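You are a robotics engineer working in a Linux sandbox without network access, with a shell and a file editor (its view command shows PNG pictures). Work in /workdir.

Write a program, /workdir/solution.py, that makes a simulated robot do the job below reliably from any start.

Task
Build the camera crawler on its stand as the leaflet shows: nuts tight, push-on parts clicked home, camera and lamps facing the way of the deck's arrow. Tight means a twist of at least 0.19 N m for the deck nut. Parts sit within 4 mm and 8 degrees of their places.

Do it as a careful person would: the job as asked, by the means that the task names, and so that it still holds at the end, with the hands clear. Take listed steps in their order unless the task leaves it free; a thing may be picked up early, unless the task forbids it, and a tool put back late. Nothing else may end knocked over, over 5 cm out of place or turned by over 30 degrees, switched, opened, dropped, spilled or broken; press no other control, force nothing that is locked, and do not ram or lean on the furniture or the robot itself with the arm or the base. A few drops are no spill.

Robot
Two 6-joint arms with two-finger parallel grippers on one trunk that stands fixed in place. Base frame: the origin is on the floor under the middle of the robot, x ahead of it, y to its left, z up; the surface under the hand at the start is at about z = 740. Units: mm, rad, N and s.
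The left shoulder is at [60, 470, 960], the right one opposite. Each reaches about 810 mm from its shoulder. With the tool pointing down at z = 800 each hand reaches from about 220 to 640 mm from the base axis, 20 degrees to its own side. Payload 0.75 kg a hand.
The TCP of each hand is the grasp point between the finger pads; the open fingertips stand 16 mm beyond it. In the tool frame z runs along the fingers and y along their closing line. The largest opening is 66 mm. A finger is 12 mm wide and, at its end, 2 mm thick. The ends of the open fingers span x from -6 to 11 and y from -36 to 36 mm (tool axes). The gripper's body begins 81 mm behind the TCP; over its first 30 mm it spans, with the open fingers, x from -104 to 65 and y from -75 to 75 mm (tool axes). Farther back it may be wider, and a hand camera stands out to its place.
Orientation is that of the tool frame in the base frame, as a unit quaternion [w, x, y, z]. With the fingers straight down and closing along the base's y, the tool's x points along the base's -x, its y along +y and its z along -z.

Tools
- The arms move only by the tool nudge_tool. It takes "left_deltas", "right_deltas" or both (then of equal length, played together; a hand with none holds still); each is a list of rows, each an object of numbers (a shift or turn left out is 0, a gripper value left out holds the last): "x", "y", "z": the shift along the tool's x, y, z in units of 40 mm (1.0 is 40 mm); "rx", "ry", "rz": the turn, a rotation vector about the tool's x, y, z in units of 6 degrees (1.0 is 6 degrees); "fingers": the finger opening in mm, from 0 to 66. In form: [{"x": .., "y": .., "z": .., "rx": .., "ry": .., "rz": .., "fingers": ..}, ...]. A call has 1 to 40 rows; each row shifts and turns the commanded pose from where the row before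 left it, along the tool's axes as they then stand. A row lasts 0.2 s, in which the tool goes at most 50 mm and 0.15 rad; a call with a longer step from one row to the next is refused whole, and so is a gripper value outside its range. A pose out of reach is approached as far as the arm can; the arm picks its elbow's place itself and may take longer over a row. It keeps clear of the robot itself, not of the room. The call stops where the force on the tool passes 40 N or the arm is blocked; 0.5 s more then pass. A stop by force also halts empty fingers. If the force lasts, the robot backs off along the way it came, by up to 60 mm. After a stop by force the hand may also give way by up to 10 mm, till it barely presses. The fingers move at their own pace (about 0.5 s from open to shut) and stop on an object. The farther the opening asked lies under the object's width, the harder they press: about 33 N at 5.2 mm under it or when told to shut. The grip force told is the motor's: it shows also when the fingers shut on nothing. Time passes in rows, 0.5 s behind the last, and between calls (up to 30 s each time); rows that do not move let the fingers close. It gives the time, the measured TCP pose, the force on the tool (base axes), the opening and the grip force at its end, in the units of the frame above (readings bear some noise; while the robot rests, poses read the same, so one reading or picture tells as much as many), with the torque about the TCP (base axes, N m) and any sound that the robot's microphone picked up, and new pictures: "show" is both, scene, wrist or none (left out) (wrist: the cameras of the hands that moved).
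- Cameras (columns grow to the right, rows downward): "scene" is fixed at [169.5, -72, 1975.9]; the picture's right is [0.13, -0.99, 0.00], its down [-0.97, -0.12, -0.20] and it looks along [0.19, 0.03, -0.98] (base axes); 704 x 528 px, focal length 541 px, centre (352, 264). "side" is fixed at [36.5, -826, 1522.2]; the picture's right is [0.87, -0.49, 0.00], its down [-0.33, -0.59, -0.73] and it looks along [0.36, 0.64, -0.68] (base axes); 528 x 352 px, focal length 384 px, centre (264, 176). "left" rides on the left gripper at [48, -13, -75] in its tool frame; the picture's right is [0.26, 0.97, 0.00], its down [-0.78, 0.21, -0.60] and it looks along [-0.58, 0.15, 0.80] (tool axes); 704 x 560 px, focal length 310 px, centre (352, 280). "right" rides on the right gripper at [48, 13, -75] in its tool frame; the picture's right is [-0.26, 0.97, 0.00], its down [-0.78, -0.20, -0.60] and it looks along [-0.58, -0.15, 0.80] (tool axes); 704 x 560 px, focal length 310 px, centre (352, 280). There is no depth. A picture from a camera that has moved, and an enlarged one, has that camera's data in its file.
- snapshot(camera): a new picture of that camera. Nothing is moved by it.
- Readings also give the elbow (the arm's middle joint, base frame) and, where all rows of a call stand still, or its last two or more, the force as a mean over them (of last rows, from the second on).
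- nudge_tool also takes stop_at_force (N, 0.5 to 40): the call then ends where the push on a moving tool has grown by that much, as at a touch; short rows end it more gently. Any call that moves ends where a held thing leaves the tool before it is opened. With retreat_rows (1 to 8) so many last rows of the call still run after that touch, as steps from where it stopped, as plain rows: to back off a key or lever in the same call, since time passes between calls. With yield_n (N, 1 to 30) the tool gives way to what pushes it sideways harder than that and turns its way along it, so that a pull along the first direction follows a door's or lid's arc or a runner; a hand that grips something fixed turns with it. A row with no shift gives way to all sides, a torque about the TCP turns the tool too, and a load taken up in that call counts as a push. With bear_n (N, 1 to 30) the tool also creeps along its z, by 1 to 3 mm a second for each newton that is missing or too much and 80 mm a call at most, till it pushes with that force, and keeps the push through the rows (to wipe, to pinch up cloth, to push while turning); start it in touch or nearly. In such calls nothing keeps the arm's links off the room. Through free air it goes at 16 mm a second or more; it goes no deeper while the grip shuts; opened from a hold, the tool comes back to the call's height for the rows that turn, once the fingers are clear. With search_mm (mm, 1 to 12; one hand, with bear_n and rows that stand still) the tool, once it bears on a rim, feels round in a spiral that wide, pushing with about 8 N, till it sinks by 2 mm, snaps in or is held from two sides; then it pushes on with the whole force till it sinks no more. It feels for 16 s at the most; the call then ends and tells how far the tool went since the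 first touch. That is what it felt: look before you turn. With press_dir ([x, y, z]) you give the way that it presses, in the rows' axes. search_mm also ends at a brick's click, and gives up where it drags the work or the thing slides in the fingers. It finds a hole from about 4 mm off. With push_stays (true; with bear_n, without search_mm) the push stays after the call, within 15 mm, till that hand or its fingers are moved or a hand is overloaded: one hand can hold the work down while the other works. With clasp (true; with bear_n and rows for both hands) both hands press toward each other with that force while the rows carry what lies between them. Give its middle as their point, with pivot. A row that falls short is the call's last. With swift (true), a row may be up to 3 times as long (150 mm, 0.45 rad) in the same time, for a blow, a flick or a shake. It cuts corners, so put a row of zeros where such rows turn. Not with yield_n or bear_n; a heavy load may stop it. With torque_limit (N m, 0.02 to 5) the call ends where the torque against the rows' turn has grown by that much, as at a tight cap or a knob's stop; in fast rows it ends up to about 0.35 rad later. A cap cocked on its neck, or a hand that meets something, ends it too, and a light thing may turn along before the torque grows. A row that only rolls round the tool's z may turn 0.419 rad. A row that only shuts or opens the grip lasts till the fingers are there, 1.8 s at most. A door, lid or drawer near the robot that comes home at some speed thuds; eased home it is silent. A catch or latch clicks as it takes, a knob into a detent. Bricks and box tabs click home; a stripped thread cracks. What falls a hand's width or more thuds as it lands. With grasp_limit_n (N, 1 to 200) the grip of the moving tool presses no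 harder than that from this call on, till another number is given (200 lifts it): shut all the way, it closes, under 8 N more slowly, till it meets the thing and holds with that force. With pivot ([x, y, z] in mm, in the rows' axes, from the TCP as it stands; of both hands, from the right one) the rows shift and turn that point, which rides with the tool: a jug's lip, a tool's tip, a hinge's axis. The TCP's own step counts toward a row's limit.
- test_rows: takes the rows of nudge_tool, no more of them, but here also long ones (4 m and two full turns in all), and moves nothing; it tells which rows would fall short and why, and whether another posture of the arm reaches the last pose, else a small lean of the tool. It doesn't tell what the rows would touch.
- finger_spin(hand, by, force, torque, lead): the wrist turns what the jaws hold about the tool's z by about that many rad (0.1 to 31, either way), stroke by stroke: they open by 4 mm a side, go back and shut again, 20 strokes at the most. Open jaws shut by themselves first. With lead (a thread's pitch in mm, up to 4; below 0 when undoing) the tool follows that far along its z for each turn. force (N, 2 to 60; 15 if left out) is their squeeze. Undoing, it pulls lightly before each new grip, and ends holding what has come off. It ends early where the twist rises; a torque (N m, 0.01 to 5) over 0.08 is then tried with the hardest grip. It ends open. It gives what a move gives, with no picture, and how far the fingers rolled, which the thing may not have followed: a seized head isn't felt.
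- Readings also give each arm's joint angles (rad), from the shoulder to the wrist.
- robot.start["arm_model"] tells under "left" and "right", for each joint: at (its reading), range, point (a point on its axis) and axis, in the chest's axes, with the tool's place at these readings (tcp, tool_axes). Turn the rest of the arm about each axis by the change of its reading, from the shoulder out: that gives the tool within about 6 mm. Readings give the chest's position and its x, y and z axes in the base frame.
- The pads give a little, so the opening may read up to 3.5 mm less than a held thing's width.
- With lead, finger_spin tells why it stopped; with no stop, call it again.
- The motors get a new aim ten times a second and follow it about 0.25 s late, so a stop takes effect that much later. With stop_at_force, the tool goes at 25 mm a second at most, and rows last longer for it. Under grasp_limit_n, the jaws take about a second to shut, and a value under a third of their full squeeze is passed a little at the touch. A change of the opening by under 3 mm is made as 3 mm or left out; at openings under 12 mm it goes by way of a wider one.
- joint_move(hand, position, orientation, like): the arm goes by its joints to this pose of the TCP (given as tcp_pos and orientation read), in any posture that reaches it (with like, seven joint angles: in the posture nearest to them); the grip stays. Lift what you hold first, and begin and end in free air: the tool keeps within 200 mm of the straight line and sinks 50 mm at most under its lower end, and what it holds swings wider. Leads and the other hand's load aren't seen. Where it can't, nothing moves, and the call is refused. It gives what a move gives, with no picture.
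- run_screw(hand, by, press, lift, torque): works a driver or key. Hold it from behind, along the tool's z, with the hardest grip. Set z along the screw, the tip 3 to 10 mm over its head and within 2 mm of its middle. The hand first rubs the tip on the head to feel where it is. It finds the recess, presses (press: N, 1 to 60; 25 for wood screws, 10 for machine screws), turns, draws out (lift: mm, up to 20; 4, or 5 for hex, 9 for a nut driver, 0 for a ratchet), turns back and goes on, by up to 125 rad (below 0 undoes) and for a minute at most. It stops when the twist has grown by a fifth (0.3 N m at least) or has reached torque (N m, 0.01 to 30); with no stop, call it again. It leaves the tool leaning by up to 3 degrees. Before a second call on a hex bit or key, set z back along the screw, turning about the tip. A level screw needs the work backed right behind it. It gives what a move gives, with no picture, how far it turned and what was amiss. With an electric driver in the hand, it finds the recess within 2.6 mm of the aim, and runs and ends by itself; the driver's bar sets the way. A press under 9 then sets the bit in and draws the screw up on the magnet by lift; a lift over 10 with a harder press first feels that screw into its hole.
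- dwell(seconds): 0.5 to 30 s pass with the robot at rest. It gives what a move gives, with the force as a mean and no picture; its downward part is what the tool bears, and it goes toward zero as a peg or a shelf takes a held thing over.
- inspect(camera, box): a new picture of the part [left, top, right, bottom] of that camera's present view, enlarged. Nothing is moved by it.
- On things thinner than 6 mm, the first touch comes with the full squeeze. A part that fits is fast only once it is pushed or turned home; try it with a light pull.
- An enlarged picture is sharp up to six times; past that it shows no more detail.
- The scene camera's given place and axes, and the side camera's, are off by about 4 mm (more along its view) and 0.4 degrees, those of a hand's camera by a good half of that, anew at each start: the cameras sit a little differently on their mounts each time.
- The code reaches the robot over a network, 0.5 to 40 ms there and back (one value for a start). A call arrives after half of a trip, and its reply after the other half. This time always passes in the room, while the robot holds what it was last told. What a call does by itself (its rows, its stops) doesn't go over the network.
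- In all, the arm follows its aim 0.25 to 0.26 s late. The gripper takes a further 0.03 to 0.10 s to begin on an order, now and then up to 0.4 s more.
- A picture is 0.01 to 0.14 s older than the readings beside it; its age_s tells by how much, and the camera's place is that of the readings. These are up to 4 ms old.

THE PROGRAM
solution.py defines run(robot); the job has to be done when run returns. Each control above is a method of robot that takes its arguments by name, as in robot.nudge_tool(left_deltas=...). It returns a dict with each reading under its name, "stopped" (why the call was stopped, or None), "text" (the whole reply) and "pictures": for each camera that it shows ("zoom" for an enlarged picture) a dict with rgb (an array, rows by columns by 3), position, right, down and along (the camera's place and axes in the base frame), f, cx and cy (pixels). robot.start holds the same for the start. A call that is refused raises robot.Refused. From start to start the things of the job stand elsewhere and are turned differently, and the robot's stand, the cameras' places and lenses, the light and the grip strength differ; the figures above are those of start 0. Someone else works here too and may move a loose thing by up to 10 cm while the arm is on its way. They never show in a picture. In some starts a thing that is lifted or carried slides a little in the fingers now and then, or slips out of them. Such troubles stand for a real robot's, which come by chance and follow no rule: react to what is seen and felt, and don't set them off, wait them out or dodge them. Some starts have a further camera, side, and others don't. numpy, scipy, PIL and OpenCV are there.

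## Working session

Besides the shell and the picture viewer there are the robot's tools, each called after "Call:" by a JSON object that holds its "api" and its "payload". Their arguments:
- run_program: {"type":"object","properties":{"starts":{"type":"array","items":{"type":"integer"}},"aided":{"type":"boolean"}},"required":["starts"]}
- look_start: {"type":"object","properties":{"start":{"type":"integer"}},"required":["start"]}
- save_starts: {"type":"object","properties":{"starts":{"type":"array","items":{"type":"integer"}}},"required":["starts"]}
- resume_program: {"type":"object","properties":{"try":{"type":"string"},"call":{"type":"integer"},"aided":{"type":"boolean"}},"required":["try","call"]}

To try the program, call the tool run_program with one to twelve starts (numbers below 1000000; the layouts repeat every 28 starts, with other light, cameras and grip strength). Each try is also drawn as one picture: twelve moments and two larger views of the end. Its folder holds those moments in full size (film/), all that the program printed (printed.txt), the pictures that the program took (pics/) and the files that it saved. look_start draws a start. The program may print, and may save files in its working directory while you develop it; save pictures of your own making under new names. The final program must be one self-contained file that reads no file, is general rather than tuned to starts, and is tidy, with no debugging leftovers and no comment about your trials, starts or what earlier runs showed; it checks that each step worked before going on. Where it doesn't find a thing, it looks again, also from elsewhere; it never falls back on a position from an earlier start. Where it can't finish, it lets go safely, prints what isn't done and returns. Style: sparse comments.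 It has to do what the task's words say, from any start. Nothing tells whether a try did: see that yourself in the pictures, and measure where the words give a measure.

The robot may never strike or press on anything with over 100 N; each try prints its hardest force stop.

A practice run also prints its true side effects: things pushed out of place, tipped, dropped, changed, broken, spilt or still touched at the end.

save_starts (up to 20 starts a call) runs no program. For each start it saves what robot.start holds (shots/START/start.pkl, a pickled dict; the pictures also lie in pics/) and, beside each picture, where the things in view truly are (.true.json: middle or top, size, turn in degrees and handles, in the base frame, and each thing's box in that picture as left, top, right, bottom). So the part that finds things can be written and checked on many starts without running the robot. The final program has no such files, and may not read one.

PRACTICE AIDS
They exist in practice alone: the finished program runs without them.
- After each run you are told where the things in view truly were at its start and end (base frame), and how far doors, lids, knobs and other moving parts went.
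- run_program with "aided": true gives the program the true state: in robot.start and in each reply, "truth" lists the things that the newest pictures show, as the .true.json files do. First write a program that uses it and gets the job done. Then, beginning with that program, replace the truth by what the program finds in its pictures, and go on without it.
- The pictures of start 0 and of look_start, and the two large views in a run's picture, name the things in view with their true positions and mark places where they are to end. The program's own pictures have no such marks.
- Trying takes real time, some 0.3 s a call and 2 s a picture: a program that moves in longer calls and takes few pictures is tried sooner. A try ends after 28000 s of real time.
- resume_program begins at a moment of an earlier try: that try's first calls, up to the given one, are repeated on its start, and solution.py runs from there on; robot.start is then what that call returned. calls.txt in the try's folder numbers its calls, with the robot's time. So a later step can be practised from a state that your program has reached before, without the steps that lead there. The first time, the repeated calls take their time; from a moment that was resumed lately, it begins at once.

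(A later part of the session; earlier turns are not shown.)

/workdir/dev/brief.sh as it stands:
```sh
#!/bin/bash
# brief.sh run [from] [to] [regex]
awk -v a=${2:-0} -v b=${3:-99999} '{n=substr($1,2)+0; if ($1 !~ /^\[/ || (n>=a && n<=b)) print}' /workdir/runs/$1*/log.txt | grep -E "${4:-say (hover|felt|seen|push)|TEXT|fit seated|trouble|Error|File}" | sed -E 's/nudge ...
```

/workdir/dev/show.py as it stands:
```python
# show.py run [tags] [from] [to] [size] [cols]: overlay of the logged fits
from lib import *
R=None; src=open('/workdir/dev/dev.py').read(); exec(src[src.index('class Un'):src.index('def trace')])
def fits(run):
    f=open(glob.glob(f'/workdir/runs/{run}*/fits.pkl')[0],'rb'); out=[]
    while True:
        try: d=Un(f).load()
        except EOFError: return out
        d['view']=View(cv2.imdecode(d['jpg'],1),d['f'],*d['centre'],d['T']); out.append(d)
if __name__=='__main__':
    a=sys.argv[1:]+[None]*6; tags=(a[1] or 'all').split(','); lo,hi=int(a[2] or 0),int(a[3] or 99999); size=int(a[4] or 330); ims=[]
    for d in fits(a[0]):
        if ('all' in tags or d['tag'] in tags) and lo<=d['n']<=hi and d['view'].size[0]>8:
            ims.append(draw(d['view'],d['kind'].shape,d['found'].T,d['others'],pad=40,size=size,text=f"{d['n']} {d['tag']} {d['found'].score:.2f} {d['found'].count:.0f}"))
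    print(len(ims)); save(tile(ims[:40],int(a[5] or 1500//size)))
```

```bash
cd /workdir/dev; ./brief.sh 035_start1009 485 660 "." 200 | cut -c1-220; cat ../runs/035_start1009/printed.txt | tail -30 | cut -c1-400
```

```text
 1.99 1.34] [[ 1.83 -3.41 7.95 30.92 30.61 -19.24]
[485] fit base chassis 0.75 201 [-0.1 -0.1 0.4 0. -0. 0. ]
[485] RELERR bumper [0.4 1.6 2.2] tool [-1.5 -0.3 -2.2] base [ 2.5 -4.4 -1.1]
[487] CHECKPOINT 6 clock 825.5 real 500 cpu 134
[487] hover bumper [ 0. 0.1 17.8 -0.2 0.5 -0.1]
[488] down 12 bumper [ 0.1 1.2 13.3 0.2 -0.2 -0. ]
[489] down 9 bumper [-0. 0.3 9.7 0.1 -0.1 0.3]
[490] fit held bumper 0.59 135 [-0.1 -0.3 0.3 0.4 -0.2 0.2]
[490] seen bumper [ 0.3 0.4 9.4 0.3 -0.5 0.1]
[494] CHECKPOINT 7 clock 834.2 real 505 cpu 134
[496] fit base chassis 0.61 300 [ 0.2 0.4 0.2 -0. -0.2 0. ]
[497] fit seated bumper 0.68 165 [-0.5 -0.4 3.3 0.1 -0.4 0.3]
[498] truth [('stand', 366.0, -42.0, 175.0, 0, [740.0, 796.0]), ('chassis', 366.0, -42.0, -5.0, 0, [786.0, 847.0]), ('bumper', 253.0, -32.0, 176.0, 0, [796.0, 816.0])] model [251. -29.4 805.8] -4
[501] push 5 12.28 [-0.9 1.1 2.9] 49.90
[502] push 5 7.55 [0.4 1. 2.6] 49.90
[503] push 5 6.03 [0.2 1.5 6.5] 49.90
[504] push 5 5.72 [2.2 4.1 8. ] 49.70
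[508] CHECKPOINT 7 clock 854.4 real 515 cpu 135
[510] fit base chassis 0.53 271 [ 0.8 1.3 0.7 -0. -0.2 -0.1]
[511] fit seated bumper 0.67 165 [-1.1 -0.9 3.1 0.3 -0.4 0.1]
[512] truth [('stand', 366.0, -42.0, 175.0, 0, [740.0, 796.0]), ('chassis', 366.0, -42.0, -5.0, 0, [786.0, 847.0]), ('bumper', 253.0, -32.0, 175.0, 0, [796.0, 816.0])] model [251.8 -28. 806.3] -4
[516] push 5 12.46 [1.1 1. 2.7] 49.90
[517] push 5 8.84 [0.4 0.6 2.4] 49.90
[518] push 5 5.72 [-0.3 -1.1 3.7] 50.20
[519] push 5 5.44 [ 0.2 -0.5 7.3] 49.90
[523] CHECKPOINT 7 clock 876.8 real 524 cpu 136
[525] fit base chassis 0.67 299 [-0.6 -1.4 0.3 0. -0.1 -0. ]
[526] fit seated bumper 0.69 165 [-0.5 -0.4 3.6 0. -0.4 0.1]
[527] truth [('stand', 366.0, -42.0, 175.0, 0, [740.0, 796.0]), ('chassis', 366.0, -42.0, -5.0, 0, [786.0, 847.0]), ('bumper', 253.0, -32.0, 175.0, 0, [796.0, 816.0])] model [251.2 -29.4 806. ] -4
[533] push 5 11.85 [1.3 0.9 1.8] 49.90
[534] push 5 7.23 [-0.6 0.5 3.1] 49.90
[535] push 5 5.72 [1.3 3.1 8.5] 49.90
[536] push 5 4.79 [0. 0.9 7.5] 50.20
[540] CHECKPOINT 7 clock 902.2 real 534 cpu 136
[542] fit base chassis 0.63 322 [-0.1 0.4 0.3 -0. -0.1 -0. ]
[543] fit seated bumper 0.69 165 [-0.5 -0.3 3.2 -0.1 -0.4 -0. ]
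[544] truth [('stand', 366.0, -42.0, 175.0, 0, [740.0, 796.0]), ('chassis', 366.0, -42.0, -5.0, 0, [786.0, 847.0]), ('bumper', 253.0, -32.0, 175.0, 0, [796.0, 816.0])] model [251.1 -28.9 806.1] -4
[544] TROUBLE the bumper is not home @ ['advance', 'finish']
[559] fit stays chassis 0.69 700 [ 0.1 -0.6 -0.9 0.1 0.1 -0.2]
[559] fit stays deck 0.47 753 [ 0. -0.3 0.4 0. 0.4 0. ]
[559] fit stays receiver 0.59 130 [-0.5 -0.4 1.5 -0.3 -0.1 0.2]
[559] fit stays bumper 0.77 174 [ 1.1 -0.9 -3. 0.4 -0.7 0.1]
[559] fit stays lamp 0.61 80 [ 1.7 0.1 -0.2 -1. -1.2 0.4]
[559] fit stays lamp 0.57 88 [ 0.2 -0.3 -0.5 0.5 -2.4 -0.2]
[559] fit stays mast camera 0.59 223 [ 1.8 0.8 -1.6 0.3 0.2 0.4]
[559] fit stays roll bar 0.64 190 [ 0.6 -0.5 -0.4 -0.4 -0.5 -0.1]
[559] fit stays roll bar 0.60 187 [ 0.8 -0.5 -0.7 -0.3 -0.4 -0.1]
[559] fit stays antenna 0.72 69 [ 1. -0.5 0.3 -0.7 -1.3 0. ]
[559] fit stays antenna 0.66 71 [ 1. -0.7 0.3 -0.9 -1.4 0. ]
[559] fit stays deck nut 0.85 96 [ 1.2 -0.7 -0.7 -0.2 -0.2 -0. ]
[559] fit stays deck nut 0.83 96 [ 0.7 -0.1 -1.3 -0.1 -0.4 -0. ]
[559] fit stays bumper 0.65 167 [-0.2 0.3 0.6 0.7 1.8 -0. ]
[559] survey [('leaf', [724.0, 9.0, 871.0]), ('part', [446.0, -290.0, 755.0]), ('boar', [439.0, 333.0, 749.0]), ('deck', [501.0, 246.0, 765.0]), ('rece', [310.0, 314.0, 760.0]), ('bump', [297.0, -325.
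[561] fit look bumper 0.62 185 [ 1.2 0.2 -0.6 -1.4 -0.7 -0. ]
[568] pinch 20.00 22 [-0.2 -0.3 -0.3 -0.1 0.1 0. ]
[571] fit held bumper 0.70 102 [-1.2 0.1 1.3 -0.7 -3.4 -0.4]
[573] fit held bumper 0.65 111 [ 0.1 -0.5 0.1 0.8 -0.2 0.4]
[574] fit base chassis 0.72 327 [ 0.2 -0.7 -0.2 -0. -0.1 -0. ]
[577] fit held bumper 0.42 97 [-0.6 -0.4 1.1 0.2 -1.8 -0.4]
[578] fit held bumper 0.42 96 [-0.8 -0.4 1.3 0.2 -2.1 -0.4]
[579] fit base chassis 0.74 202 [-0.8 0.1 0.4 -0. -0.1 0.1]
[579] RELERR bumper [-1. 1.1 5. ] tool [-0.7 1.1 -5.1] base [ 2.7 -4.5 -1.1]
[581] CHECKPOINT 6 clock 945.5 real 567 cpu 143
[581] hover bumper [-0. -0.1 19.2 0.2 0.7 -0.1]
[582] down 12 bumper [ 1. 1.1 17. 0.3 -0.1 0. ]
[583] TEXT : [0.3, 0.5, -2.7]
[583] felt bumper [ 2.2 2.1 14.3 0.8 -0.5 0.9]
[584] fit held bumper 0.38 89 [-0.8 0. -0.4 -0.1 -2.9 0.1]
[584] seen bumper [ 2.2 2.9 14.7 3.7 -0.7 0.7]
[589] fit held bumper 0.34 97 [ 0.2 0.2 -0.2 -0.6 0.2 0. ]
[590] fit base chassis 0.72 167 [ 0.7 -0.1 0.3 -0.1 -0.1 0.2]
[590] RELERR bumper [-0.2 1.5 3.6] tool [-0.9 0.3 -3.8] base [ 2. -4.4 -0.9]
[594] CHECKPOINT 6 clock 976.8 real 586 cpu 143
[594] hover bumper [ 3.1 -1.4 18.8 -0.1 -0.3 -0.1]
[595] down 12 bumper [ 2.1 -0.5 15.7 0.3 -0.4 -0.2]
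[596] TEXT : [-2.2, 1.6, -3.8] | : SANK
[596] felt bumper [-0.2 1.8 12. 1. -0.7 0.3]
[597] fit held bumper 0.28 92 [-0. 0.1 2. -0.1 0.5 0.2]
[597] seen bumper [-0.2 1.5 10. 0.4 -0.6 0.1]
[602] anchor [-16.2 6.7 2.9 0.2 0.3 1.9] [ 37. -43. -15. 6. 2. 2.]
[602] CHECKPOINT 7 clock 992.0 real 594 cpu 144
[604] fit base chassis 0.53 284 [ 0.5 1.1 0.5 -0. -0.2 -0.5]
[605] fit seated bumper 0.98 50 [ 0.2 -0.3 0.2 -0.2 0.1 0.3]
[606] truth [('stand', 366.0, -42.0, 175.0, 0, [740.0, 796.0]), ('chassis', 366.0, -41.0, -5.0, 0, [786.0, 847.0]), ('bumper', 255.0, -33.0, 175.0, 0, [816.0, 836.0]), ('bumper', 254.0, -31.0, 175.0, 
[606] CHECKPOINT 7 clock 995.1 real 597 cpu 144
[606] TROUBLE the bumper can't be got at @ ['advance', 'fit_next', 'take', 'approach']
[621] fit stays chassis 0.58 749 [-0.3 -0.2 -0.9 0.1 0.1 -0.1]
[621] fit stays deck 0.47 753 [ 0. -0.3 0.4 0. 0.4 0. ]
[621] fit stays receiver 0.60 130 [-0.5 -0.4 1.5 -0.2 -0. 0.1]
[621] fit stays lamp 0.60 80 [ 1.7 0.1 -0.2 -1. -1.2 0.4]
[621] fit stays lamp 0.57 88 [ 0.2 -0.3 -0.4 0.5 -2.3 -0.2]
[621] fit stays mast camera 0.61 222 [ 2.2 1.5 -1.6 -1.1 1. -0. ]
[621] fit stays roll bar 0.64 190 [ 0.6 -0.5 -0.3 -0.4 -0.4 -0.1]
[621] fit stays roll bar 0.59 187 [ 0.7 -0.5 -0.6 -0.3 -0.4 -0.1]
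[621] fit stays antenna 0.74 69 [ 1.1 -0.5 0.3 -0.7 -1.4 0. ]
[621] fit stays antenna 0.69 71 [ 1. -0.7 0.3 -0.9 -1.3 0. ]
[621] fit stays deck nut 0.85 96 [ 1.2 -0.7 -0.7 -0.1 -0.3 -0. ]
[621] fit stays deck nut 0.82 96 [ 0.8 -0.1 -1.3 -0.1 -0.5 -0. ]
[621] fit stays bumper 0.38 162 [ 0.4 1.4 -0.3 -0.3 -1.3 -0.2]
[621] survey [('leaf', [724.0, 9.0, 871.0]), ('part', [446.0, -290.0, 755.0]), ('boar', [439.0, 333.0, 749.0]), ('deck', [501.0, 246.0, 765.0]), ('rece', [310.0, 314.0, 760.0]), ('lamp', [466.0, -588.
[621] TROUBLE the bumper can't be got at @ ['advance', 'fit_next', 'take', 'approach']
[631] fit stays chassis 0.58 748 [-0.3 -0.2 -0.9 0.1 0.1 -0.1]
[631] fit stays deck 0.48 753 [ 0. -0.3 0.4 -0. 0.4 0. ]
[631] fit stays receiver 0.60 130 [-0.5 -0.4 1.5 -0.2 0. 0.2]
[631] fit stays lamp 0.62 80 [ 1.7 0.1 -0.3 -1. -1.1 0.5]
[631] fit stays lamp 0.57 88 [ 0.2 -0.3 -0.4 0.5 -2.5 -0.2]
[631] fit stays mast camera 0.60 222 [ 2.2 1.4 -1.6 -1. 0.9 0. ]
[631] fit stays roll bar 0.64 190 [ 0.5 -0.5 -0.3 -0.4 -0.5 -0.1]
[631] fit stays roll bar 0.59 187 [ 0.7 -0.5 -0.6 -0.3 -0.4 -0.1]
[631] fit stays antenna 0.72 69 [ 1. -0.5 0.3 -0.7 -1.3 0. ]
[631] fit stays antenna 0.69 71 [ 1. -0.7 0.3 -0.8 -1.3 0. ]
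[631] fit stays deck nut 0.85 96 [ 1.2 -0.7 -0.7 -0.2 -0.2 -0. ]
[631] fit stays deck nut 0.83 96 [ 0.7 -0.1 -1.2 -0.2 -0.5 -0. ]
[631] fit stays bumper 0.39 162 [ 0.4 1.4 -0.2 -0.4 -1.5 -0.2]
[631] survey [('leaf', [724.0, 9.0, 871.0]), ('part', [446.0, -290.0, 755.0]), ('boar', [439.0, 333.0, 749.0]), ('deck', [501.0, 246.0, 765.0]), ('rece', [310.0, 314.0, 760.0]), ('lamp', [466.0, -588.
[631] TROUBLE the bumper can't be got at @ ['advance', 'fit_next', 'take', 'approach']
[641] fit stays chassis 0.58 748 [-0.3 -0.2 -1. 0.1 0.1 -0.1]
[641] fit stays deck 0.47 753 [ 0. -0.3 0.4 -0. 0.4 0. ]
[641] fit stays receiver 0.60 130 [-0.5 -0.4 1.5 -0.3 0. 0.2]
[641] fit stays lamp 0.62 80 [ 1.7 0.1 -0.2 -1. -1.2 0.4]
[641] fit stays lamp 0.58 88 [ 0.2 -0.3 -0.4 0.4 -2.4 -0.2]
[641] fit stays mast camera 0.60 222 [ 1.8 0.8 -1.6 0.2 0.2 0.4]
[641] fit stays roll bar 0.65 190 [ 0.5 -0.5 -0.3 -0.4 -0.5 -0.1]
[641] fit stays roll bar 0.60 187 [ 0.8 -0.6 -0.7 -0.3 -0.4 -0.1]
[641] fit stays antenna 0.74 69 [ 1. -0.5 0.3 -0.7 -1.4 0. ]
[641] fit stays antenna 0.68 71 [ 1. -0.7 0.3 -0.9 -1.4 0. ]
[641] fit stays deck nut 0.85 96 [ 1.2 -0.7 -0.7 -0.2 -0.2 -0. ]
[641] fit stays deck nut 0.83 96 [ 0.8 -0.1 -1.3 -0.1 -0.5 -0. ]
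[641] fit stays bumper 0.39 162 [ 0.4 1.4 -0.2 -0.4 -1.5 -0.2]
[641] survey [('leaf', [724.0, 9.0, 871.0]), ('part', [446.0, -290.0, 755.0]), ('boar', [439.0, 333.0, 749.0]), ('deck', [501.0, 246.0, 765.0]), ('rece', [310.0, 314.0, 760.0]), ('lamp', [466.0, -588.
[643] fit base chassis 0.57 179 [-0.5 0.3 0.2 0. -0.1 -0.1]
[644] fit seated wheel unit 0.54 229 [ 0.5 1. -1. 0.4 0.2 0.2]
[645] truth [('stand', 366.0, -42.0, 175.0, 0, [740.0, 796.0]), ('chassis', 366.0, -41.0, -5.0, 0, [786.0, 847.0]), ('unit', 285.0, -74.0, -5.0, 0, [772.0, 848.0])] model [282.9 -71.2 810. ] 175
[645] CHECKPOINT 7 clock 1024.4 real 637 cpu 163
[647] fit base chassis 0.71 198 [-0.8 -1.1 0.3 -0.1 -0.1 0. ]
[648] fit seated wheel unit 0.53 215 [ 0.5 1.3 -0.9 -0.8 0.7 0.4]
[649] truth [('stand', 366.0, -42.0, 175.0, 0, [740.0, 796.0]), ('chassis', 366.0, -41.0, -5.0, 0, [786.0, 847.0]), ('unit', 293.0, 7.0, 175.0, 0, [772.0, 848.0])] model [288.6 10. 810.2] -4
[649] CHECKPOINT 7 clock 1028.6 real 641 cpu 164
[651] fit base chassis 0.75 308 [ 1. 0.5 -0. -0. 0. 0.1]
[652] fit seated wheel unit 0.54 230 [-0.2 1.3 -1.3 0.4 0.3 0.1]
[653] truth [('stand', 366.0, -42.0, 175.0, 0, [740.0, 796.0]), ('chassis', 366.0, -41.0, -5.0, 0, [786.0, 847.0]), ('unit', 440.0, -89.0, -5.0, 0, [772.0, 848.0])] model [438.8 -83.9 810. ] 176
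[653] CHECKPOINT 7 clock 1031.9 real 645 cpu 165
[655] fit base chassis 0.79 347 [-0.8 -0.4 -0.1 -0.1 -0. -0. ]
[656] fit seated wheel unit 0.60 239 [ 0.3 1.7 -1.2 -0.8 -0.4 0.3]
[657] truth [('stand', 366.0, -42.0, 175.0, 0, [740.0, 796.0]), ('chassis', 366.0, -41.0, -5.0, 0, [786.0, 847.0]), ('unit', 448.0, -7.0, 175.0, 0, [772.0, 848.0])] model [444.3 -2. 809.9] -4
[657] CHECKPOINT 7 clock 1035.3 real 648 cpu 167
[659] fit base chassis 0.73 453 [ 0.7 0.5 0.2 0. -0. -0. ]
[660] fit seated battery 0.66 175 [-0.6 -0.3 0.5 0.2 0.1 0.2]
 File "solution.py", line 2614, in run
 (EXPERIMENT or Job.build)(JOB)
 ~~~~~~~~~~~~~~~~~~~~~~~~~^^^^^
 File "solution.py", line 2530, in build
 self.advance()
 ~~~~~~~~~~~~^^
 File "solution.py", line 2474, in advance
 self.fit_next(seat.kind)
 ~~~~~~~~~~~~~^^^^^^^^^^^
 File "solution.py", line 2452, in fit_next
 raise Trouble(f"a {kind.name} can't be found")
<run_path>.Trouble: a bumper can't be found
Traceback (most recent call last):
  File "solution.py", line 2614, in run
    (EXPERIMENT or Job.build)(JOB)
    ~~~~~~~~~~~~~~~~~~~~~~~~~^^^^^
  File "solution.py", line 2530, in build
    self.advance()
    ~~~~~~~~~~~~^^
  File "solution.py", line 2474, in advance
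    self.fit_next(seat.kind)
    ~~~~~~~~~~~~~^^^^^^^^^^^
  File "solution.py", line 2452, in fit_next
    raise Trouble(f"a {kind.name} can't be found")
<run_path>.Trouble: a bumper can't be found

rss 390 done 7 calls 812 real 843 cpu 248 filled 7
```

```bash
cd /workdir/dev; cat p4_parts.py
```

```text
# ---------------------------------------------------------------- the kit

BOTH = (-1, 1)
PAD = np.array([3.6, 0.0, 9.0])
TIP = np.array([3.6, 0.0, 16.5])


def pin(x, y, zs, radius, tip):
    return [rod((x, y, zs[0]), (x, y, zs[1] - 1.5), radius, METAL, False), peg(x, y, (zs[1] - 0.9, zs[1]), tip, METAL)]


def bevelled(x, y, z, bevel, paint):
    return hull([(i * (x - b), j * (y - b), k * (z - bevel + b)) for i, j, k in itertools.product(BOTH, repeat=3)
                 for b in (0, bevel)], paint)


def stand_solids():
    solids = [box((-85, 85), (-48, 48), (0, 12), MOSS, 2), box((-55, 55), (-36, 36), (12, 46), MOSS)]
    for i, j in itertools.product(BOTH, BOTH):
        levels = ((46, 55, 28.8), (52.4, 55, 28.8), (56, 53.5, 31))
        solids.append(hull([(i * x, j * y, z) for z, end, face in levels for x in (34, end) for y in (face, 36)], MOSS))
    return solids


def chassis_solids():
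    solids, wall = [box((-35.7, 35.7), (-18.2, 18.2), (0, 14), SLATE)], (0, 26)
    for i in BOTH:
        solids += [box((-35.7, 35.7), (i * 18.2, i * 28), wall, SLATE), box((i * 35.7, i * 56), (-28, 28), wall, SLATE),
                   box((i * 56, i * 60.4), (-49.5, 49.5), wall, SLATE), box((i * 95.6, i * 100), (-49.5, 49.5), wall, SLATE),
                   box((i * 60.4, i * 95.6), (-4.4, 4.4), wall, SLATE), box((i * 100, i * 125), (-26, 26), (0, 10), SLATE),
                   peg(i * 50, 0, (26, 43.8), 7.4, METAL), *pin(i * 50, 0, (43.8, 61.3), 3, 1.9)]
        for j in BOTH:
            side = (j * 45.6, j * 49.5)
            solids += [box((i * 60.4, i * 95.6), (j * 4.4, j * 45.6), (0, 10), SLATE),
                       box((i * 60.4, i * 73.4), side, wall, SLATE), box((i * 82.6, i * 95.6), side, wall, SLATE),
                       box((i * 73.4, i * 82.6), side, (0, 17.2), SLATE), *pin(i * 113, j * 16, (10, 25.5), 2.9, 2)]
    return solids


def deck_solids():
    solids = [box((-100, 100), (-48, 48), (0, 4), ORANGE), *walls(0, 0, (9.4, 9.4), 5.9, (4, 22), ORANGE),
              *walls(-83, 0, (12.4, 20.4), 2.4, (4, 10), ORANGE),
              hull([(x, y, z) for x, y in ((72, 9.4), (72, -9.4), (97.3, 0)) for z in (3, 4.1)], WHITE)]
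    for i in BOTH:
        solids += [peg(i * 50, 0, (3.5, 4.05), 3.7, BLACK), *pin(-86, i * 38, (4, 15.4), 2.4, 1.2),
                   *pin(38, i * 40, (4, 15.1), 2.9, 1.5), *pin(-38, i * 40, (4, 15.1), 2.9, 1.5),
                   hull([(82 + a * h, i * 30 + b * h, z) for h, z in ((3.7, 4), (3.7, 13.7), (2.6, 15))
                         for a in BOTH for b in BOTH], BLACK)]
    return solids


def bar_solids():
    half = [(38, 0, 19)] + [(21 + 17 * np.cos(a), 0, 76.5 + 17 * np.sin(a)) for a in np.linspace(0, np.pi / 2, 4)]
    path = half + [(-x, y, z) for x, y, z in half[::-1]]
    return [peg(i * 38, 0, (0, 19), 6.9, BLACK) for i in BOTH] + [rod(a, b, 5, METAL, False) for a, b in zip(path, path[1:])]


def rack_solids():
    return [box((-168, 168), (-134.5, 134.5), (0, 9), WOOD), *walls(132, -88, (9.5, 9.5), 9, (9, 24), WOOD),
            *(box((x, x + 40), (-22, 118), (9, 31), WOOD) for x in (30, 120)),
            *(box((x - 3.6, x + 3.6), (-3.6, 3.6), (9, 19), WOOD) for x in (-62, -128))]


def leans(centre, axis, width, cost=0.0, pad=PAD, most=180):
    """Tool poses that pinch at centre along axis, up to most degrees from above, each with its width and its cost."""
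    R = np.c_[np.cross(axis, np.roll(axis, 1)), axis, np.roll(axis, 1)]
    poses = [frame(centre, R) @ turn(EY, degrees) @ turn(EZ, roll) @ shift(*-pad)
             for degrees in range(0, 360, 15) for roll in (0, 180)]
    return [(T, width, cost) for T in poses if angle(T[:3, 2], -EZ) < most + 1]


def spins(step):
    return [turn(EZ, degrees) for degrees in range(0, 360, step)]


class Kind:
    """A kind of thing. It looks the same in its twin poses and can lie with each of its rests pointing up;
    lays are the rests that it may be put down in."""

    def __init__(self, name, solids, count=1, key=None, twins=spins(360), rests=(EZ,), lays=(0,), grips=(), pitch=2.0):
        self.name, self.count, self.key, self.twins = name, count, key, np.array(twins)
        self.shape = Shape(solids, pitch)
        self.rests = [self.resting(unit(up)) for up in rests]
        self.lays = [self.rests[i] for i in lays]
        self.grips, self.widths, self.grip_costs = (np.array([grip[i] for grip in grips]) for i in range(3))

    def resting(self, up):
        T = frame(R=align(up, EZ) if up[2] > -0.999 else rot(EX * np.pi))
        return shift(*-apply(T, self.shape.middle)[:2], -apply(T, self.shape.skin)[:, 2].min()) @ T

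    def twin_near(self, T, guess):
        return min(T @ self.twins, key=lambda S: norm(gap(S, guess) * (1, 1, 1, 50, 50, 50)))


def propped(x, z, degrees):
    return np.array([x, np.tan(degrees * DEG), z])


SIX_WAYS = (EZ, EY, -EY, EX, -EX, -EZ)
LEAFLET = Kind("leaflet", [hull([(x + t, y, z) for x, z in ((0, 3), (149, 260)) for y in (-210, 210) for t in (0, 3)], WHITE)],
               key=WHITE, pitch=6)
RACK = Kind("parts rack", rack_solids(), key=WOOD, pitch=4)
BOARD = Kind("board", [box((-167, 167), (-128, 128), (0, 9), WOOD),
                       *(box((x - 5, x + 5), (-106, -22), (9, 18), WOOD) for x in (-8, 132))], key=WOOD, pitch=4)
STAND = Kind("stand", stand_solids(), key=MOSS, twins=spins(180),
             grips=[g for j in BOTH for z, cost in ((54.4, 0), (56, 0.5))
                    for g in leans((44, j * 32.4, z), EY, 7.2, cost, most=45) + leans((44.5, j * 32.4, z), EX, 21, cost + 1, most=45)])
CHASSIS = Kind("chassis", chassis_solids(), key=SLATE, twins=spins(180), grips=leans((0, 0, 14), EY, 56))
DECK = Kind("deck", deck_solids(), key=ORANGE, grips=leans((0, 0, 15), EY, 30.6) + leans((0, 0, 15), EX, 30.6))
WHEEL = Kind("wheel unit", [box((-17, 17), (-20, 20), (-13.5, 15.6), METAL), box((-12.2, 12.2), (-16.8, 1.9), (15, 15.8), BLACK),
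                            rod((0, 31.4, 0), (0, 52, 0), 38, BLACK), rod((0, 30, 0), (0, 52.6, 0), 22, YELLOW),
                            rod((0, 20, 0), (0, 31.4, 0), 2, METAL)], 4, BLACK,
             rests=(propped(0, 1, 25.6), EZ, propped(1, 0, 22.5), propped(-1, 0, 22.5), propped(0, -1, 23.8), -EY, EY), lays=(0, 2, 3, 5),
             grips=leans((0, 2, 10), EX, 34, most=60) + leans((0, 0, 12.5), EX, 34, 0.4, most=45) + leans((0, -2, 0), EX, 34, 0.3)
             + leans((0, -2, 1), EZ, 29.5, 0.3)
             + [(turn(EY, a) @ T, *rest) for a in range(0, 360, 30) for T, *rest in leans((0, 41.7, 31.5), EY, 20.6, 3, most=15)])
BATTERY = Kind("battery", [bevelled(35, 17.5, 13.5, 1.5, BLUE)], key=BLUE, twins=spins(180),
               rests=(EZ, EY, -EZ, EX), lays=(0, 1, 3),
               grips=leans((0, 0, 8.5), EY, 35, most=60) + leans((0, 0, 0), EY, 35, 0.3) + leans((0, 0, 0), EZ, 27, 0.3)
               + leans((22, 0, 0), EY, 35, 1))
RECEIVER = Kind("receiver", [bevelled(12, 20, 12, 1.4, GREEN)], key=GREEN, twins=spins(180),
                rests=(EZ, EX, -EZ, EY), lays=(0, 1),
                grips=leans((0, 0, 4), EY, 40, most=75) + leans((0, 0, 2), EX, 24) + leans((0, 0, 0), EY, 40, 0.3))
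BUMPER = Kind("bumper", [box((-11, 11), (-45, 45), (0, 20), RED), *(peg(0, j * 16, (-0.05, 20.05), 3.3, BLACK) for j in BOTH)],
              2, RED, twins=spins(180) + [shift(z=20) @ turn(axis, 180) for axis in (EX, EY)], rests=(EZ, EX, EY), lays=(0, 1, 2),
              grips=leans((0, 0, 21.5), EX, 22, most=45) + leans((0, 0, 11), EX, 22) + leans((0, 0, 10), EZ, 20)
              + leans((0, 34, 10), EZ, 20, 1) + leans((0, 34, 10), EX, 22, 1))
CAMERA = Kind("mast camera", [box((-9, 9), (-9, 9), (0, 46), BLACK), box((-26, 22), (-20, 20), (46, 82), WHITE, 3.5),
                              rod((22, 0, 64), (34, 0, 64), 13, BLACK)], key=BLACK, rests=SIX_WAYS, lays=(1, 2, 3, 5),
              grips=leans((0, 0, 64), EY, 40) + leans((4, 0, 64), EX, 60, 0.7) + leans((-18, 0, 64), EZ, 36, 1)
              + [g for axis in (EX, EY) for g in leans((0, 0, 32), axis, 18, 1.5) + leans((0, 0, 18), axis, 18, 2.5)])
LAMP = Kind("lamp", [*walls(0, 0, (4.5, 4.5), 4.5, (0, 12), YELLOW), box((-14, 14), (-12, 12), (12, 36), YELLOW, 2.5),
                     rod((13, 0, 24), (15, 0, 24), 9.3, METAL)], 2, YELLOW, rests=SIX_WAYS, lays=(0, 1, 2, 3),
            grips=leans((0, 0, 24), EY, 24) + leans((0.5, 0, 24), EX, 29) + leans((0, 0, 18), EZ, 36, 1.5))
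NUT = Kind("deck nut", [peg(0, 0, (0, 11), 9, METAL), peg(0, 0, (11, 25), 12.3, METAL), peg(0, 0, (-0.05, 25.05), 3.3, BLACK)],
           2, twins=spins(15), rests=(EZ, EX, -EZ), lays=(0, 1),
           grips=leans((0, 0, 18), EY, 24.6, pad=PAD * EZ) + leans((0, 0, 26), EY, 24.6, 1.5, most=45)
           + leans((0, 0, 23.5), EY, 24.6, 3, PAD + 5 * EZ, 60), pitch=1.5)
ANTENNA = Kind("antenna", [peg(0, 0, (0, 30), 6.5, BLACK), peg(0, 0, (30, 92.3), 3.3, BLACK)], 2, BLACK, twins=spins(15),
               rests=(EZ, EX), grips=leans((0, 0, 21), EY, 13) + leans((0, 0, 21), EY, 13, 3, TIP))
BAR = Kind("roll bar", bar_solids(), 2, BLACK, twins=spins(180), rests=(EZ, EY),
           grips=leans((0, 0, 93.5), EY, 10, pad=PAD + EZ) + leans((38, 0, 50), EX, 10, 3)
           + leans((38, 0, 12), EX, 13.8, 4, TIP))
FIXTURES = (LEAFLET, RACK, BOARD)
KINDS = (*FIXTURES, STAND, DECK, CHASSIS, BATTERY, RECEIVER, BUMPER, WHEEL, LAMP, CAMERA, BAR, ANTENNA, NUT)
RACK_PLACES = {WHEEL: [shift(x, y, 47) @ turn(EZ, 90) for x in (50, 140) for y in (5.5, 93.5)],
               BAR: [shift(22.5, y, 9) for y in (-68, -114)],
               ANTENNA: [shift(-62, y, 9) for y in (108.5, 58.5)]}


def tips(centre, opening, *axes):
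    """Tool poses with the fingertips, so far apart along one of the axes, on a part's top."""
    return opening, np.array([T for axis in axes for T, *_ in leans(centre, axis, opening, pad=TIP, most=45)])


PRESSES = {CHASSIS: tips((0, 0, 26), 44, EY), WHEEL: tips((0, 2, 15.6), 18, EX, EY), BATTERY: tips((0, 0, 13.5), 20, EX, EY),
           BUMPER: tips((0, 0, 20), 50, EY), DECK: tips((0, 0, 4), 56, EX, EY), NUT: tips((0, 0, 25), 13, EY),
           RECEIVER: tips((0, 0, 12), 12, EX, EY), CAMERA: tips((0, 0, 82), 14, EX, EY), LAMP: tips((0, 0, 36), 5, EX, EY),
           ANTENNA: tips((0, 0, 92.3), 0, EY), BAR: tips((0, 0, 98.5), 26, EX)}


def mark(normal, level, inside, beside, lookalikes):
    """A label, lens or hole on one face: points in it and beside it, and the poses that only it tells apart."""
    u, v = np.roll(normal, 1), np.roll(normal, 2)
    return Mark(normal, *(np.array([normal * level + a * u + b * v for a, b in p]) for p in (inside, beside)), lookalikes)


def grid(us, vs):
    return list(itertools.product(us, vs))


Mark = namedtuple("Mark", "normal inside beside lookalikes")
MARKS = {
    WHEEL: mark(EZ, 15.7, grid((-7, 0, 7), (-12, -7, -2)), grid((-8, 0, 8), (7, 11, 15)), [turn(EY, a) for a in (90, 180, 270)]),
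    LAMP: mark(EX, 14.5, grid((-4, 0, 4), (20, 24, 28)), grid((-9.3, 9.3), (14.7, 33.3)), [turn(EZ, 180)]),
    BUMPER: mark(EZ, 20, grid((-1, 1), (-17, -15, 15, 17)), grid((-3, 3), (-28, 0, 28)),
                 [shift(z=10) @ turn(EY, 90) @ shift(z=-10)]),
    BATTERY: mark(EZ, 13.5, grid(range(-24, 25, 2), (-1.5, 0, 1.5)), grid(range(-24, 25, 8), (-9, 9)), [turn(EX, 180)]),
    RECEIVER: mark(EZ, 12, grid((-1.5, 0, 1.5), range(-13, 14)), grid((-7.5, 7.5), range(-12, 13, 6)),
                   [turn(EY, a) for a in (90, 180, 270)]),
    NUT: mark(EZ, 25, grid((-1, 1), (-1, 1)), grid((-5, 5), (-5, 5)), []),
}
```

```bash
cd /workdir/dev; python3 show.py 035_start1009 seated,base 494 606 480 3
```

```text
13
```

View /workdir/pics/m.png

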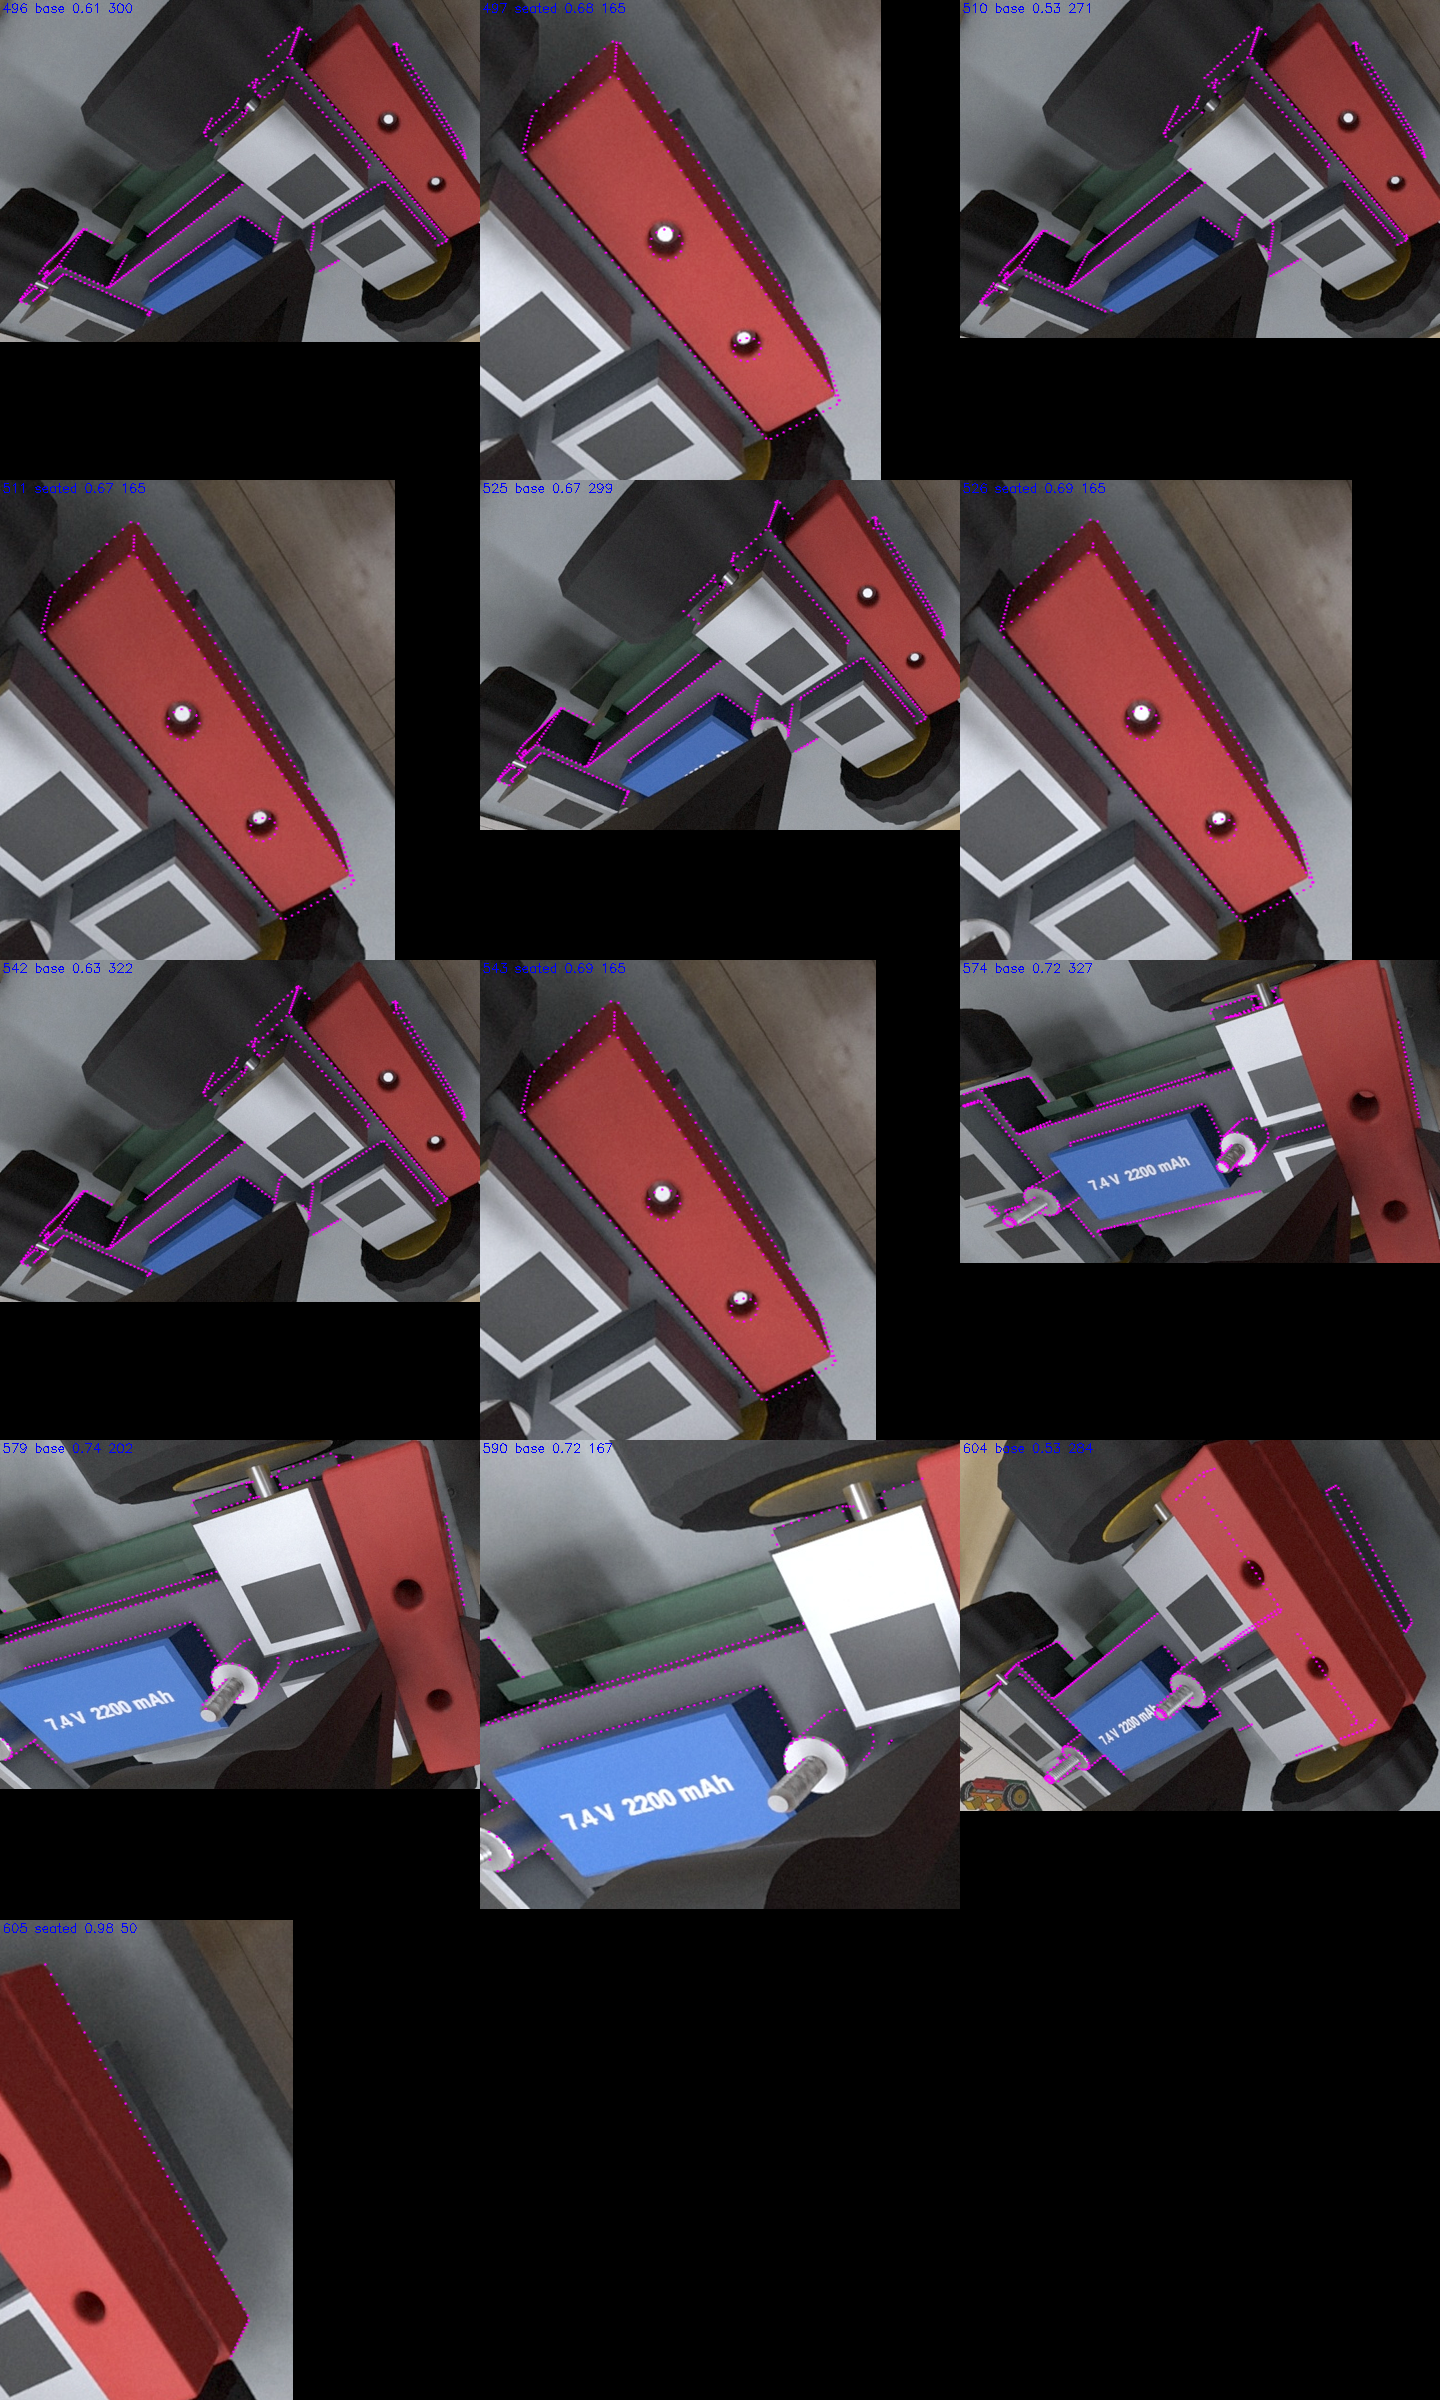

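```bash
cd /workdir/dev; ./brief.sh 035_start1013 44 135 "." 190 | grep -v "fit stays" | cut -c1-200 | head -70; python3 show.py 035_start1013 look 95 135 480 3
```

```text
[47] fingers right 0.82 [ 1.43 0.81 -0.26 0. -0. -0. ]
[47] fit calib board 0.71 148 [ -2.4 -3.8 -26.6 0.8 5.2 5.4]
[47] fit calib stand 0.38 482 [ -4.9 -16.1 -7.6 -2.6 1.4 2.5]
[47] fit calib deck 0.32 312 [-17.3 -15.3 -18.9 -2.4 -0.4 2.7]
[47] fit calib parts rack 0.80 347 [-10.1 0.6 -14.4 -0.6 1.3 2.4]
[47] fit calib stand 0.46 146 [-23.8 3.4 -21.5 -0.2 2. 2.7]
[47] fit calib parts rack 0.62 336 [ -1.2 -20. -12.5 -2.6 1.4 0.9]
[47] calibrate [ 1.01 0.93 0.56 0.59 0.25 2.33 0.93 22.93 0.96 1.11 2.68 0.98 2.67 1.43 1.74 0.81 0.22 1.43 0.59 0.68 0.96 19.8 0.57 5.1 3.14 0.67 1.63] [[ -3.32 0.74 -0.05 29.9 0.94 -3.42]
[47] fit calib stand 0.41 421 [-0.1 -3.2 -1.9 -0.2 -0.1 -0.2]
[47] fit calib parts rack 0.78 222 [ 0.1 1.4 1.7 0.1 -0.5 -0.1]
[47] fit calib stand 0.44 357 [ 1.6 4.2 -0.3 0.6 -0.1 -0.2]
[47] fit calib parts rack 0.68 330 [ 1. 3.2 -0.2 1.2 -0.6 -0. ]
[47] fit calib stand 0.43 279 [ 2.5 9.8 -1.5 1. 0.3 -0.1]
[47] fit calib board 0.88 221 [-0.6 -1.8 0.5 -0.1 0. -0.1]
[47] fit calib stand 0.42 421 [ 0.1 -1.2 0.1 -0.2 -0. -0.1]
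[47] fit calib deck 0.39 624 [-0.1 -0.8 -0.6 0.3 0.2 0.1]
[47] fit calib chassis 0.67 481 [-0.1 3.1 -1.5 -0.1 0.3 -0.3]
[47] calibrate [ 1.18 0.9 0.52 0.63 0.26 2.32 1. 22.69 0.92 1.2 2.58 0.62 2.65 1.56 1.69 0.83 0.41 1.08 0.5 0.32 1.01 20.54 1.28 4.7 2.76 0.94 2.63 1.15 1.26 1.8 1.83 1.23 0.91 0.5 0.51 1.51
[47] fit calib parts rack 0.80 118 [-5.3 4.4 8.5 -2.1 0.8 -0.9]
[47] fit calib stand 0.38 438 [ 0. 0.4 -0.6 0.1 -0.2 0.1]
[47] fit calib board 0.78 116 [-1.9 1. 0.9 -0. 0.2 0. ]
[47] fit calib deck 0.43 645 [ 1.8 -1.9 -1.2 -0.5 -0.1 0.3]
[47] fit calib chassis 0.74 727 [ 0.9 -0.8 -0.6 -0. -0.1 0.1]
[47] fit calib stand 0.55 198 [ 2.1 -5.9 -0.6 -1. -0.5 -0.3]
[47] fit calib deck 0.47 641 [ 0.2 -0.3 0.2 -0. 0.1 -0. ]
[47] fit calib board 0.96 62 [-0. 8.1 -3.4 2.8 0.8 0.6]
[47] fit calib stand 0.41 434 [-1.1 -0.2 0.2 -0.1 -0.1 -0.1]
[47] fit calib deck 0.35 324 [ 1.1 1.4 -1.2 0.7 0.2 -0.3]
[47] fit calib board 0.80 49 [ 2. 0.4 1. -0.4 0.8 -0.3]
[47] fit calib deck 0.42 449 [ 1.1 -0.6 -1. -0.3 0.2 0. ]
[47] fit calib chassis 0.75 748 [ 0.2 -0. -0.1 0. -0.1 -0. ]
[47] fit calib board 0.94 167 [-0.8 -0. 0.4 -0.3 -0.1 0. ]
[47] fit calib deck 0.44 675 [ 0.2 -0.1 0.2 -0.2 -0. -0. ]
[47] fit calib chassis 0.72 709 [-0.1 0.2 -0. -0. -0.1 -0. ]
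[47] fit calib stand 0.40 438 [-0.1 0.1 -0.7 0.1 0. 0. ]
[47] fit calib board 0.80 140 [17.4 14. -8.9 2.9 3.3 3. ]
[47] fit calib stand 0.38 482 [ 0.5 -0.7 0. -0.4 -0.3 -0.1]
[47] fit calib deck 0.36 288 [-3.2 -3.9 2.6 -0.4 -0.1 -0.1]
[47] fit calib parts rack 0.76 377 [ 0.3 0.2 -1.5 0.8 -0.4 -0. ]
[47] fit calib stand 0.49 141 [ 0.2 4. -0.5 1.3 0.4 0.6]
[47] fit calib parts rack 0.67 348 [-0.1 -1. 1.1 0.7 -0.4 0.1]
[47] fit calib stand 0.41 421 [-0.6 -0.1 -0.2 0.1 -0.2 0.2]
[47] fit calib parts rack 0.78 222 [-0.4 -0. 1. -0.1 -0.3 -0.1]
[47] fit calib stand 0.44 356 [ 0.8 3.7 -2.1 0.4 -0. -0.1]
[47] fit calib parts rack 0.68 329 [ 0.2 0.8 -1.5 0.8 -0.4 -0.1]
[47] fit calib stand 0.43 278 [ 1.8 9.9 -6.1 0.7 0.7 0. ]
[47] fit calib board 0.89 209 [-0.4 -0.7 0.4 -0.2 -0.1 -0. ]
[47] fit calib stand 0.42 418 [ 0.1 -0.5 0.3 -0.2 -0.2 -0.1]
[47] fit calib deck 0.40 623 [-0.2 0.1 -0.2 0.2 -0. 0.1]
[47] fit calib chassis 0.67 477 [ 0. 3.9 -1.9 -0.1 0.1 -0.2]
[47] calibrate [ 1.2 0.85 0.48 0.69 0.34 2.43 0.66 1.29 0.97 1.36 2.67 0.6 2.73 1.62 1.73 0.68 0.52 0.92 0.57 0.33 0.57 25.41 1.19 4.59 2.57 1.01 2.73 0.99 0.99 1.57 1.55 1.32 0.67 0.48 0.79
[47] CHECKPOINT 0 clock 155.1 real 128 cpu 47
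[47] station [392.2 20.16] 53.69 84.41 84.41
[47] CHECKPOINT 0 clock 155.1 real 151 cpu 58
[50] fit look deck nut 0.87 80 [-1.2 -0.8 -0.1 -0. 0.1 -0.1]
[58] pinch 23.50 24.60 [-0.5 0.2 -3. 0.2 -0.3 -0.1]
[61] fit held deck nut 0.71 67 [-1.1 -0. -2.6 0.3 0.2 -0.6]
[63] fit held deck nut 0.70 65 [-3.6 0.2 0. -0.1 -0.1 -1.6]
[70] CHECKPOINT 0 clock 220.6 real 182 cpu 70
[73] fit look deck nut 0.86 79 [-0.5 -1.2 -0.1 -0.1 0.1 -0.1]
[82] pinch 22.00 24.60 [ 0.4 -0.1 -2.1 0.1 -0.2 -0. ]
[85] fit held deck nut 0.69 62 [-0.5 -0.6 -1.1 1.2 -1.5 2.1]
[87] fit held deck nut 0.83 61 [ 1.1 0.5 -0.6 -1. 1.6 -1.8]
[95] CHECKPOINT 0 clock 261.0 real 198 cpu 73
[97] fit look wheel unit 0.57 196 [ 2.7 0.5 -0. -0.4 0. 0.9]
[103] pinch 24.80 20.60 [ 0.2 -1.2 -0.2 -0.2 0. -0.1]
[103] TROUBLE the grip missed @ ['advance', 'place_stand', 'lay_out', 'put_aside', 'take', 'pinch']
[118] survey [('leaf', [809.0, 12.0, 878.0]), ('part', [502.0, -290.0, 755.0]), ('boar', [503.0, 315.0, 749.0]), ('stan', [524.0, 25.0, 768.0]), ('deck', [565.0, 246.0, 768.0]), ('chas', [46
[120] fit look wheel unit 0.50 202 [-3.9 0.2 -0.2 0.2 -0.2 6.8]
[122] fit look wheel unit 0.54 218 [ 0.3 -0.4 0.4 0.2 -0.1 0.1]
3
```

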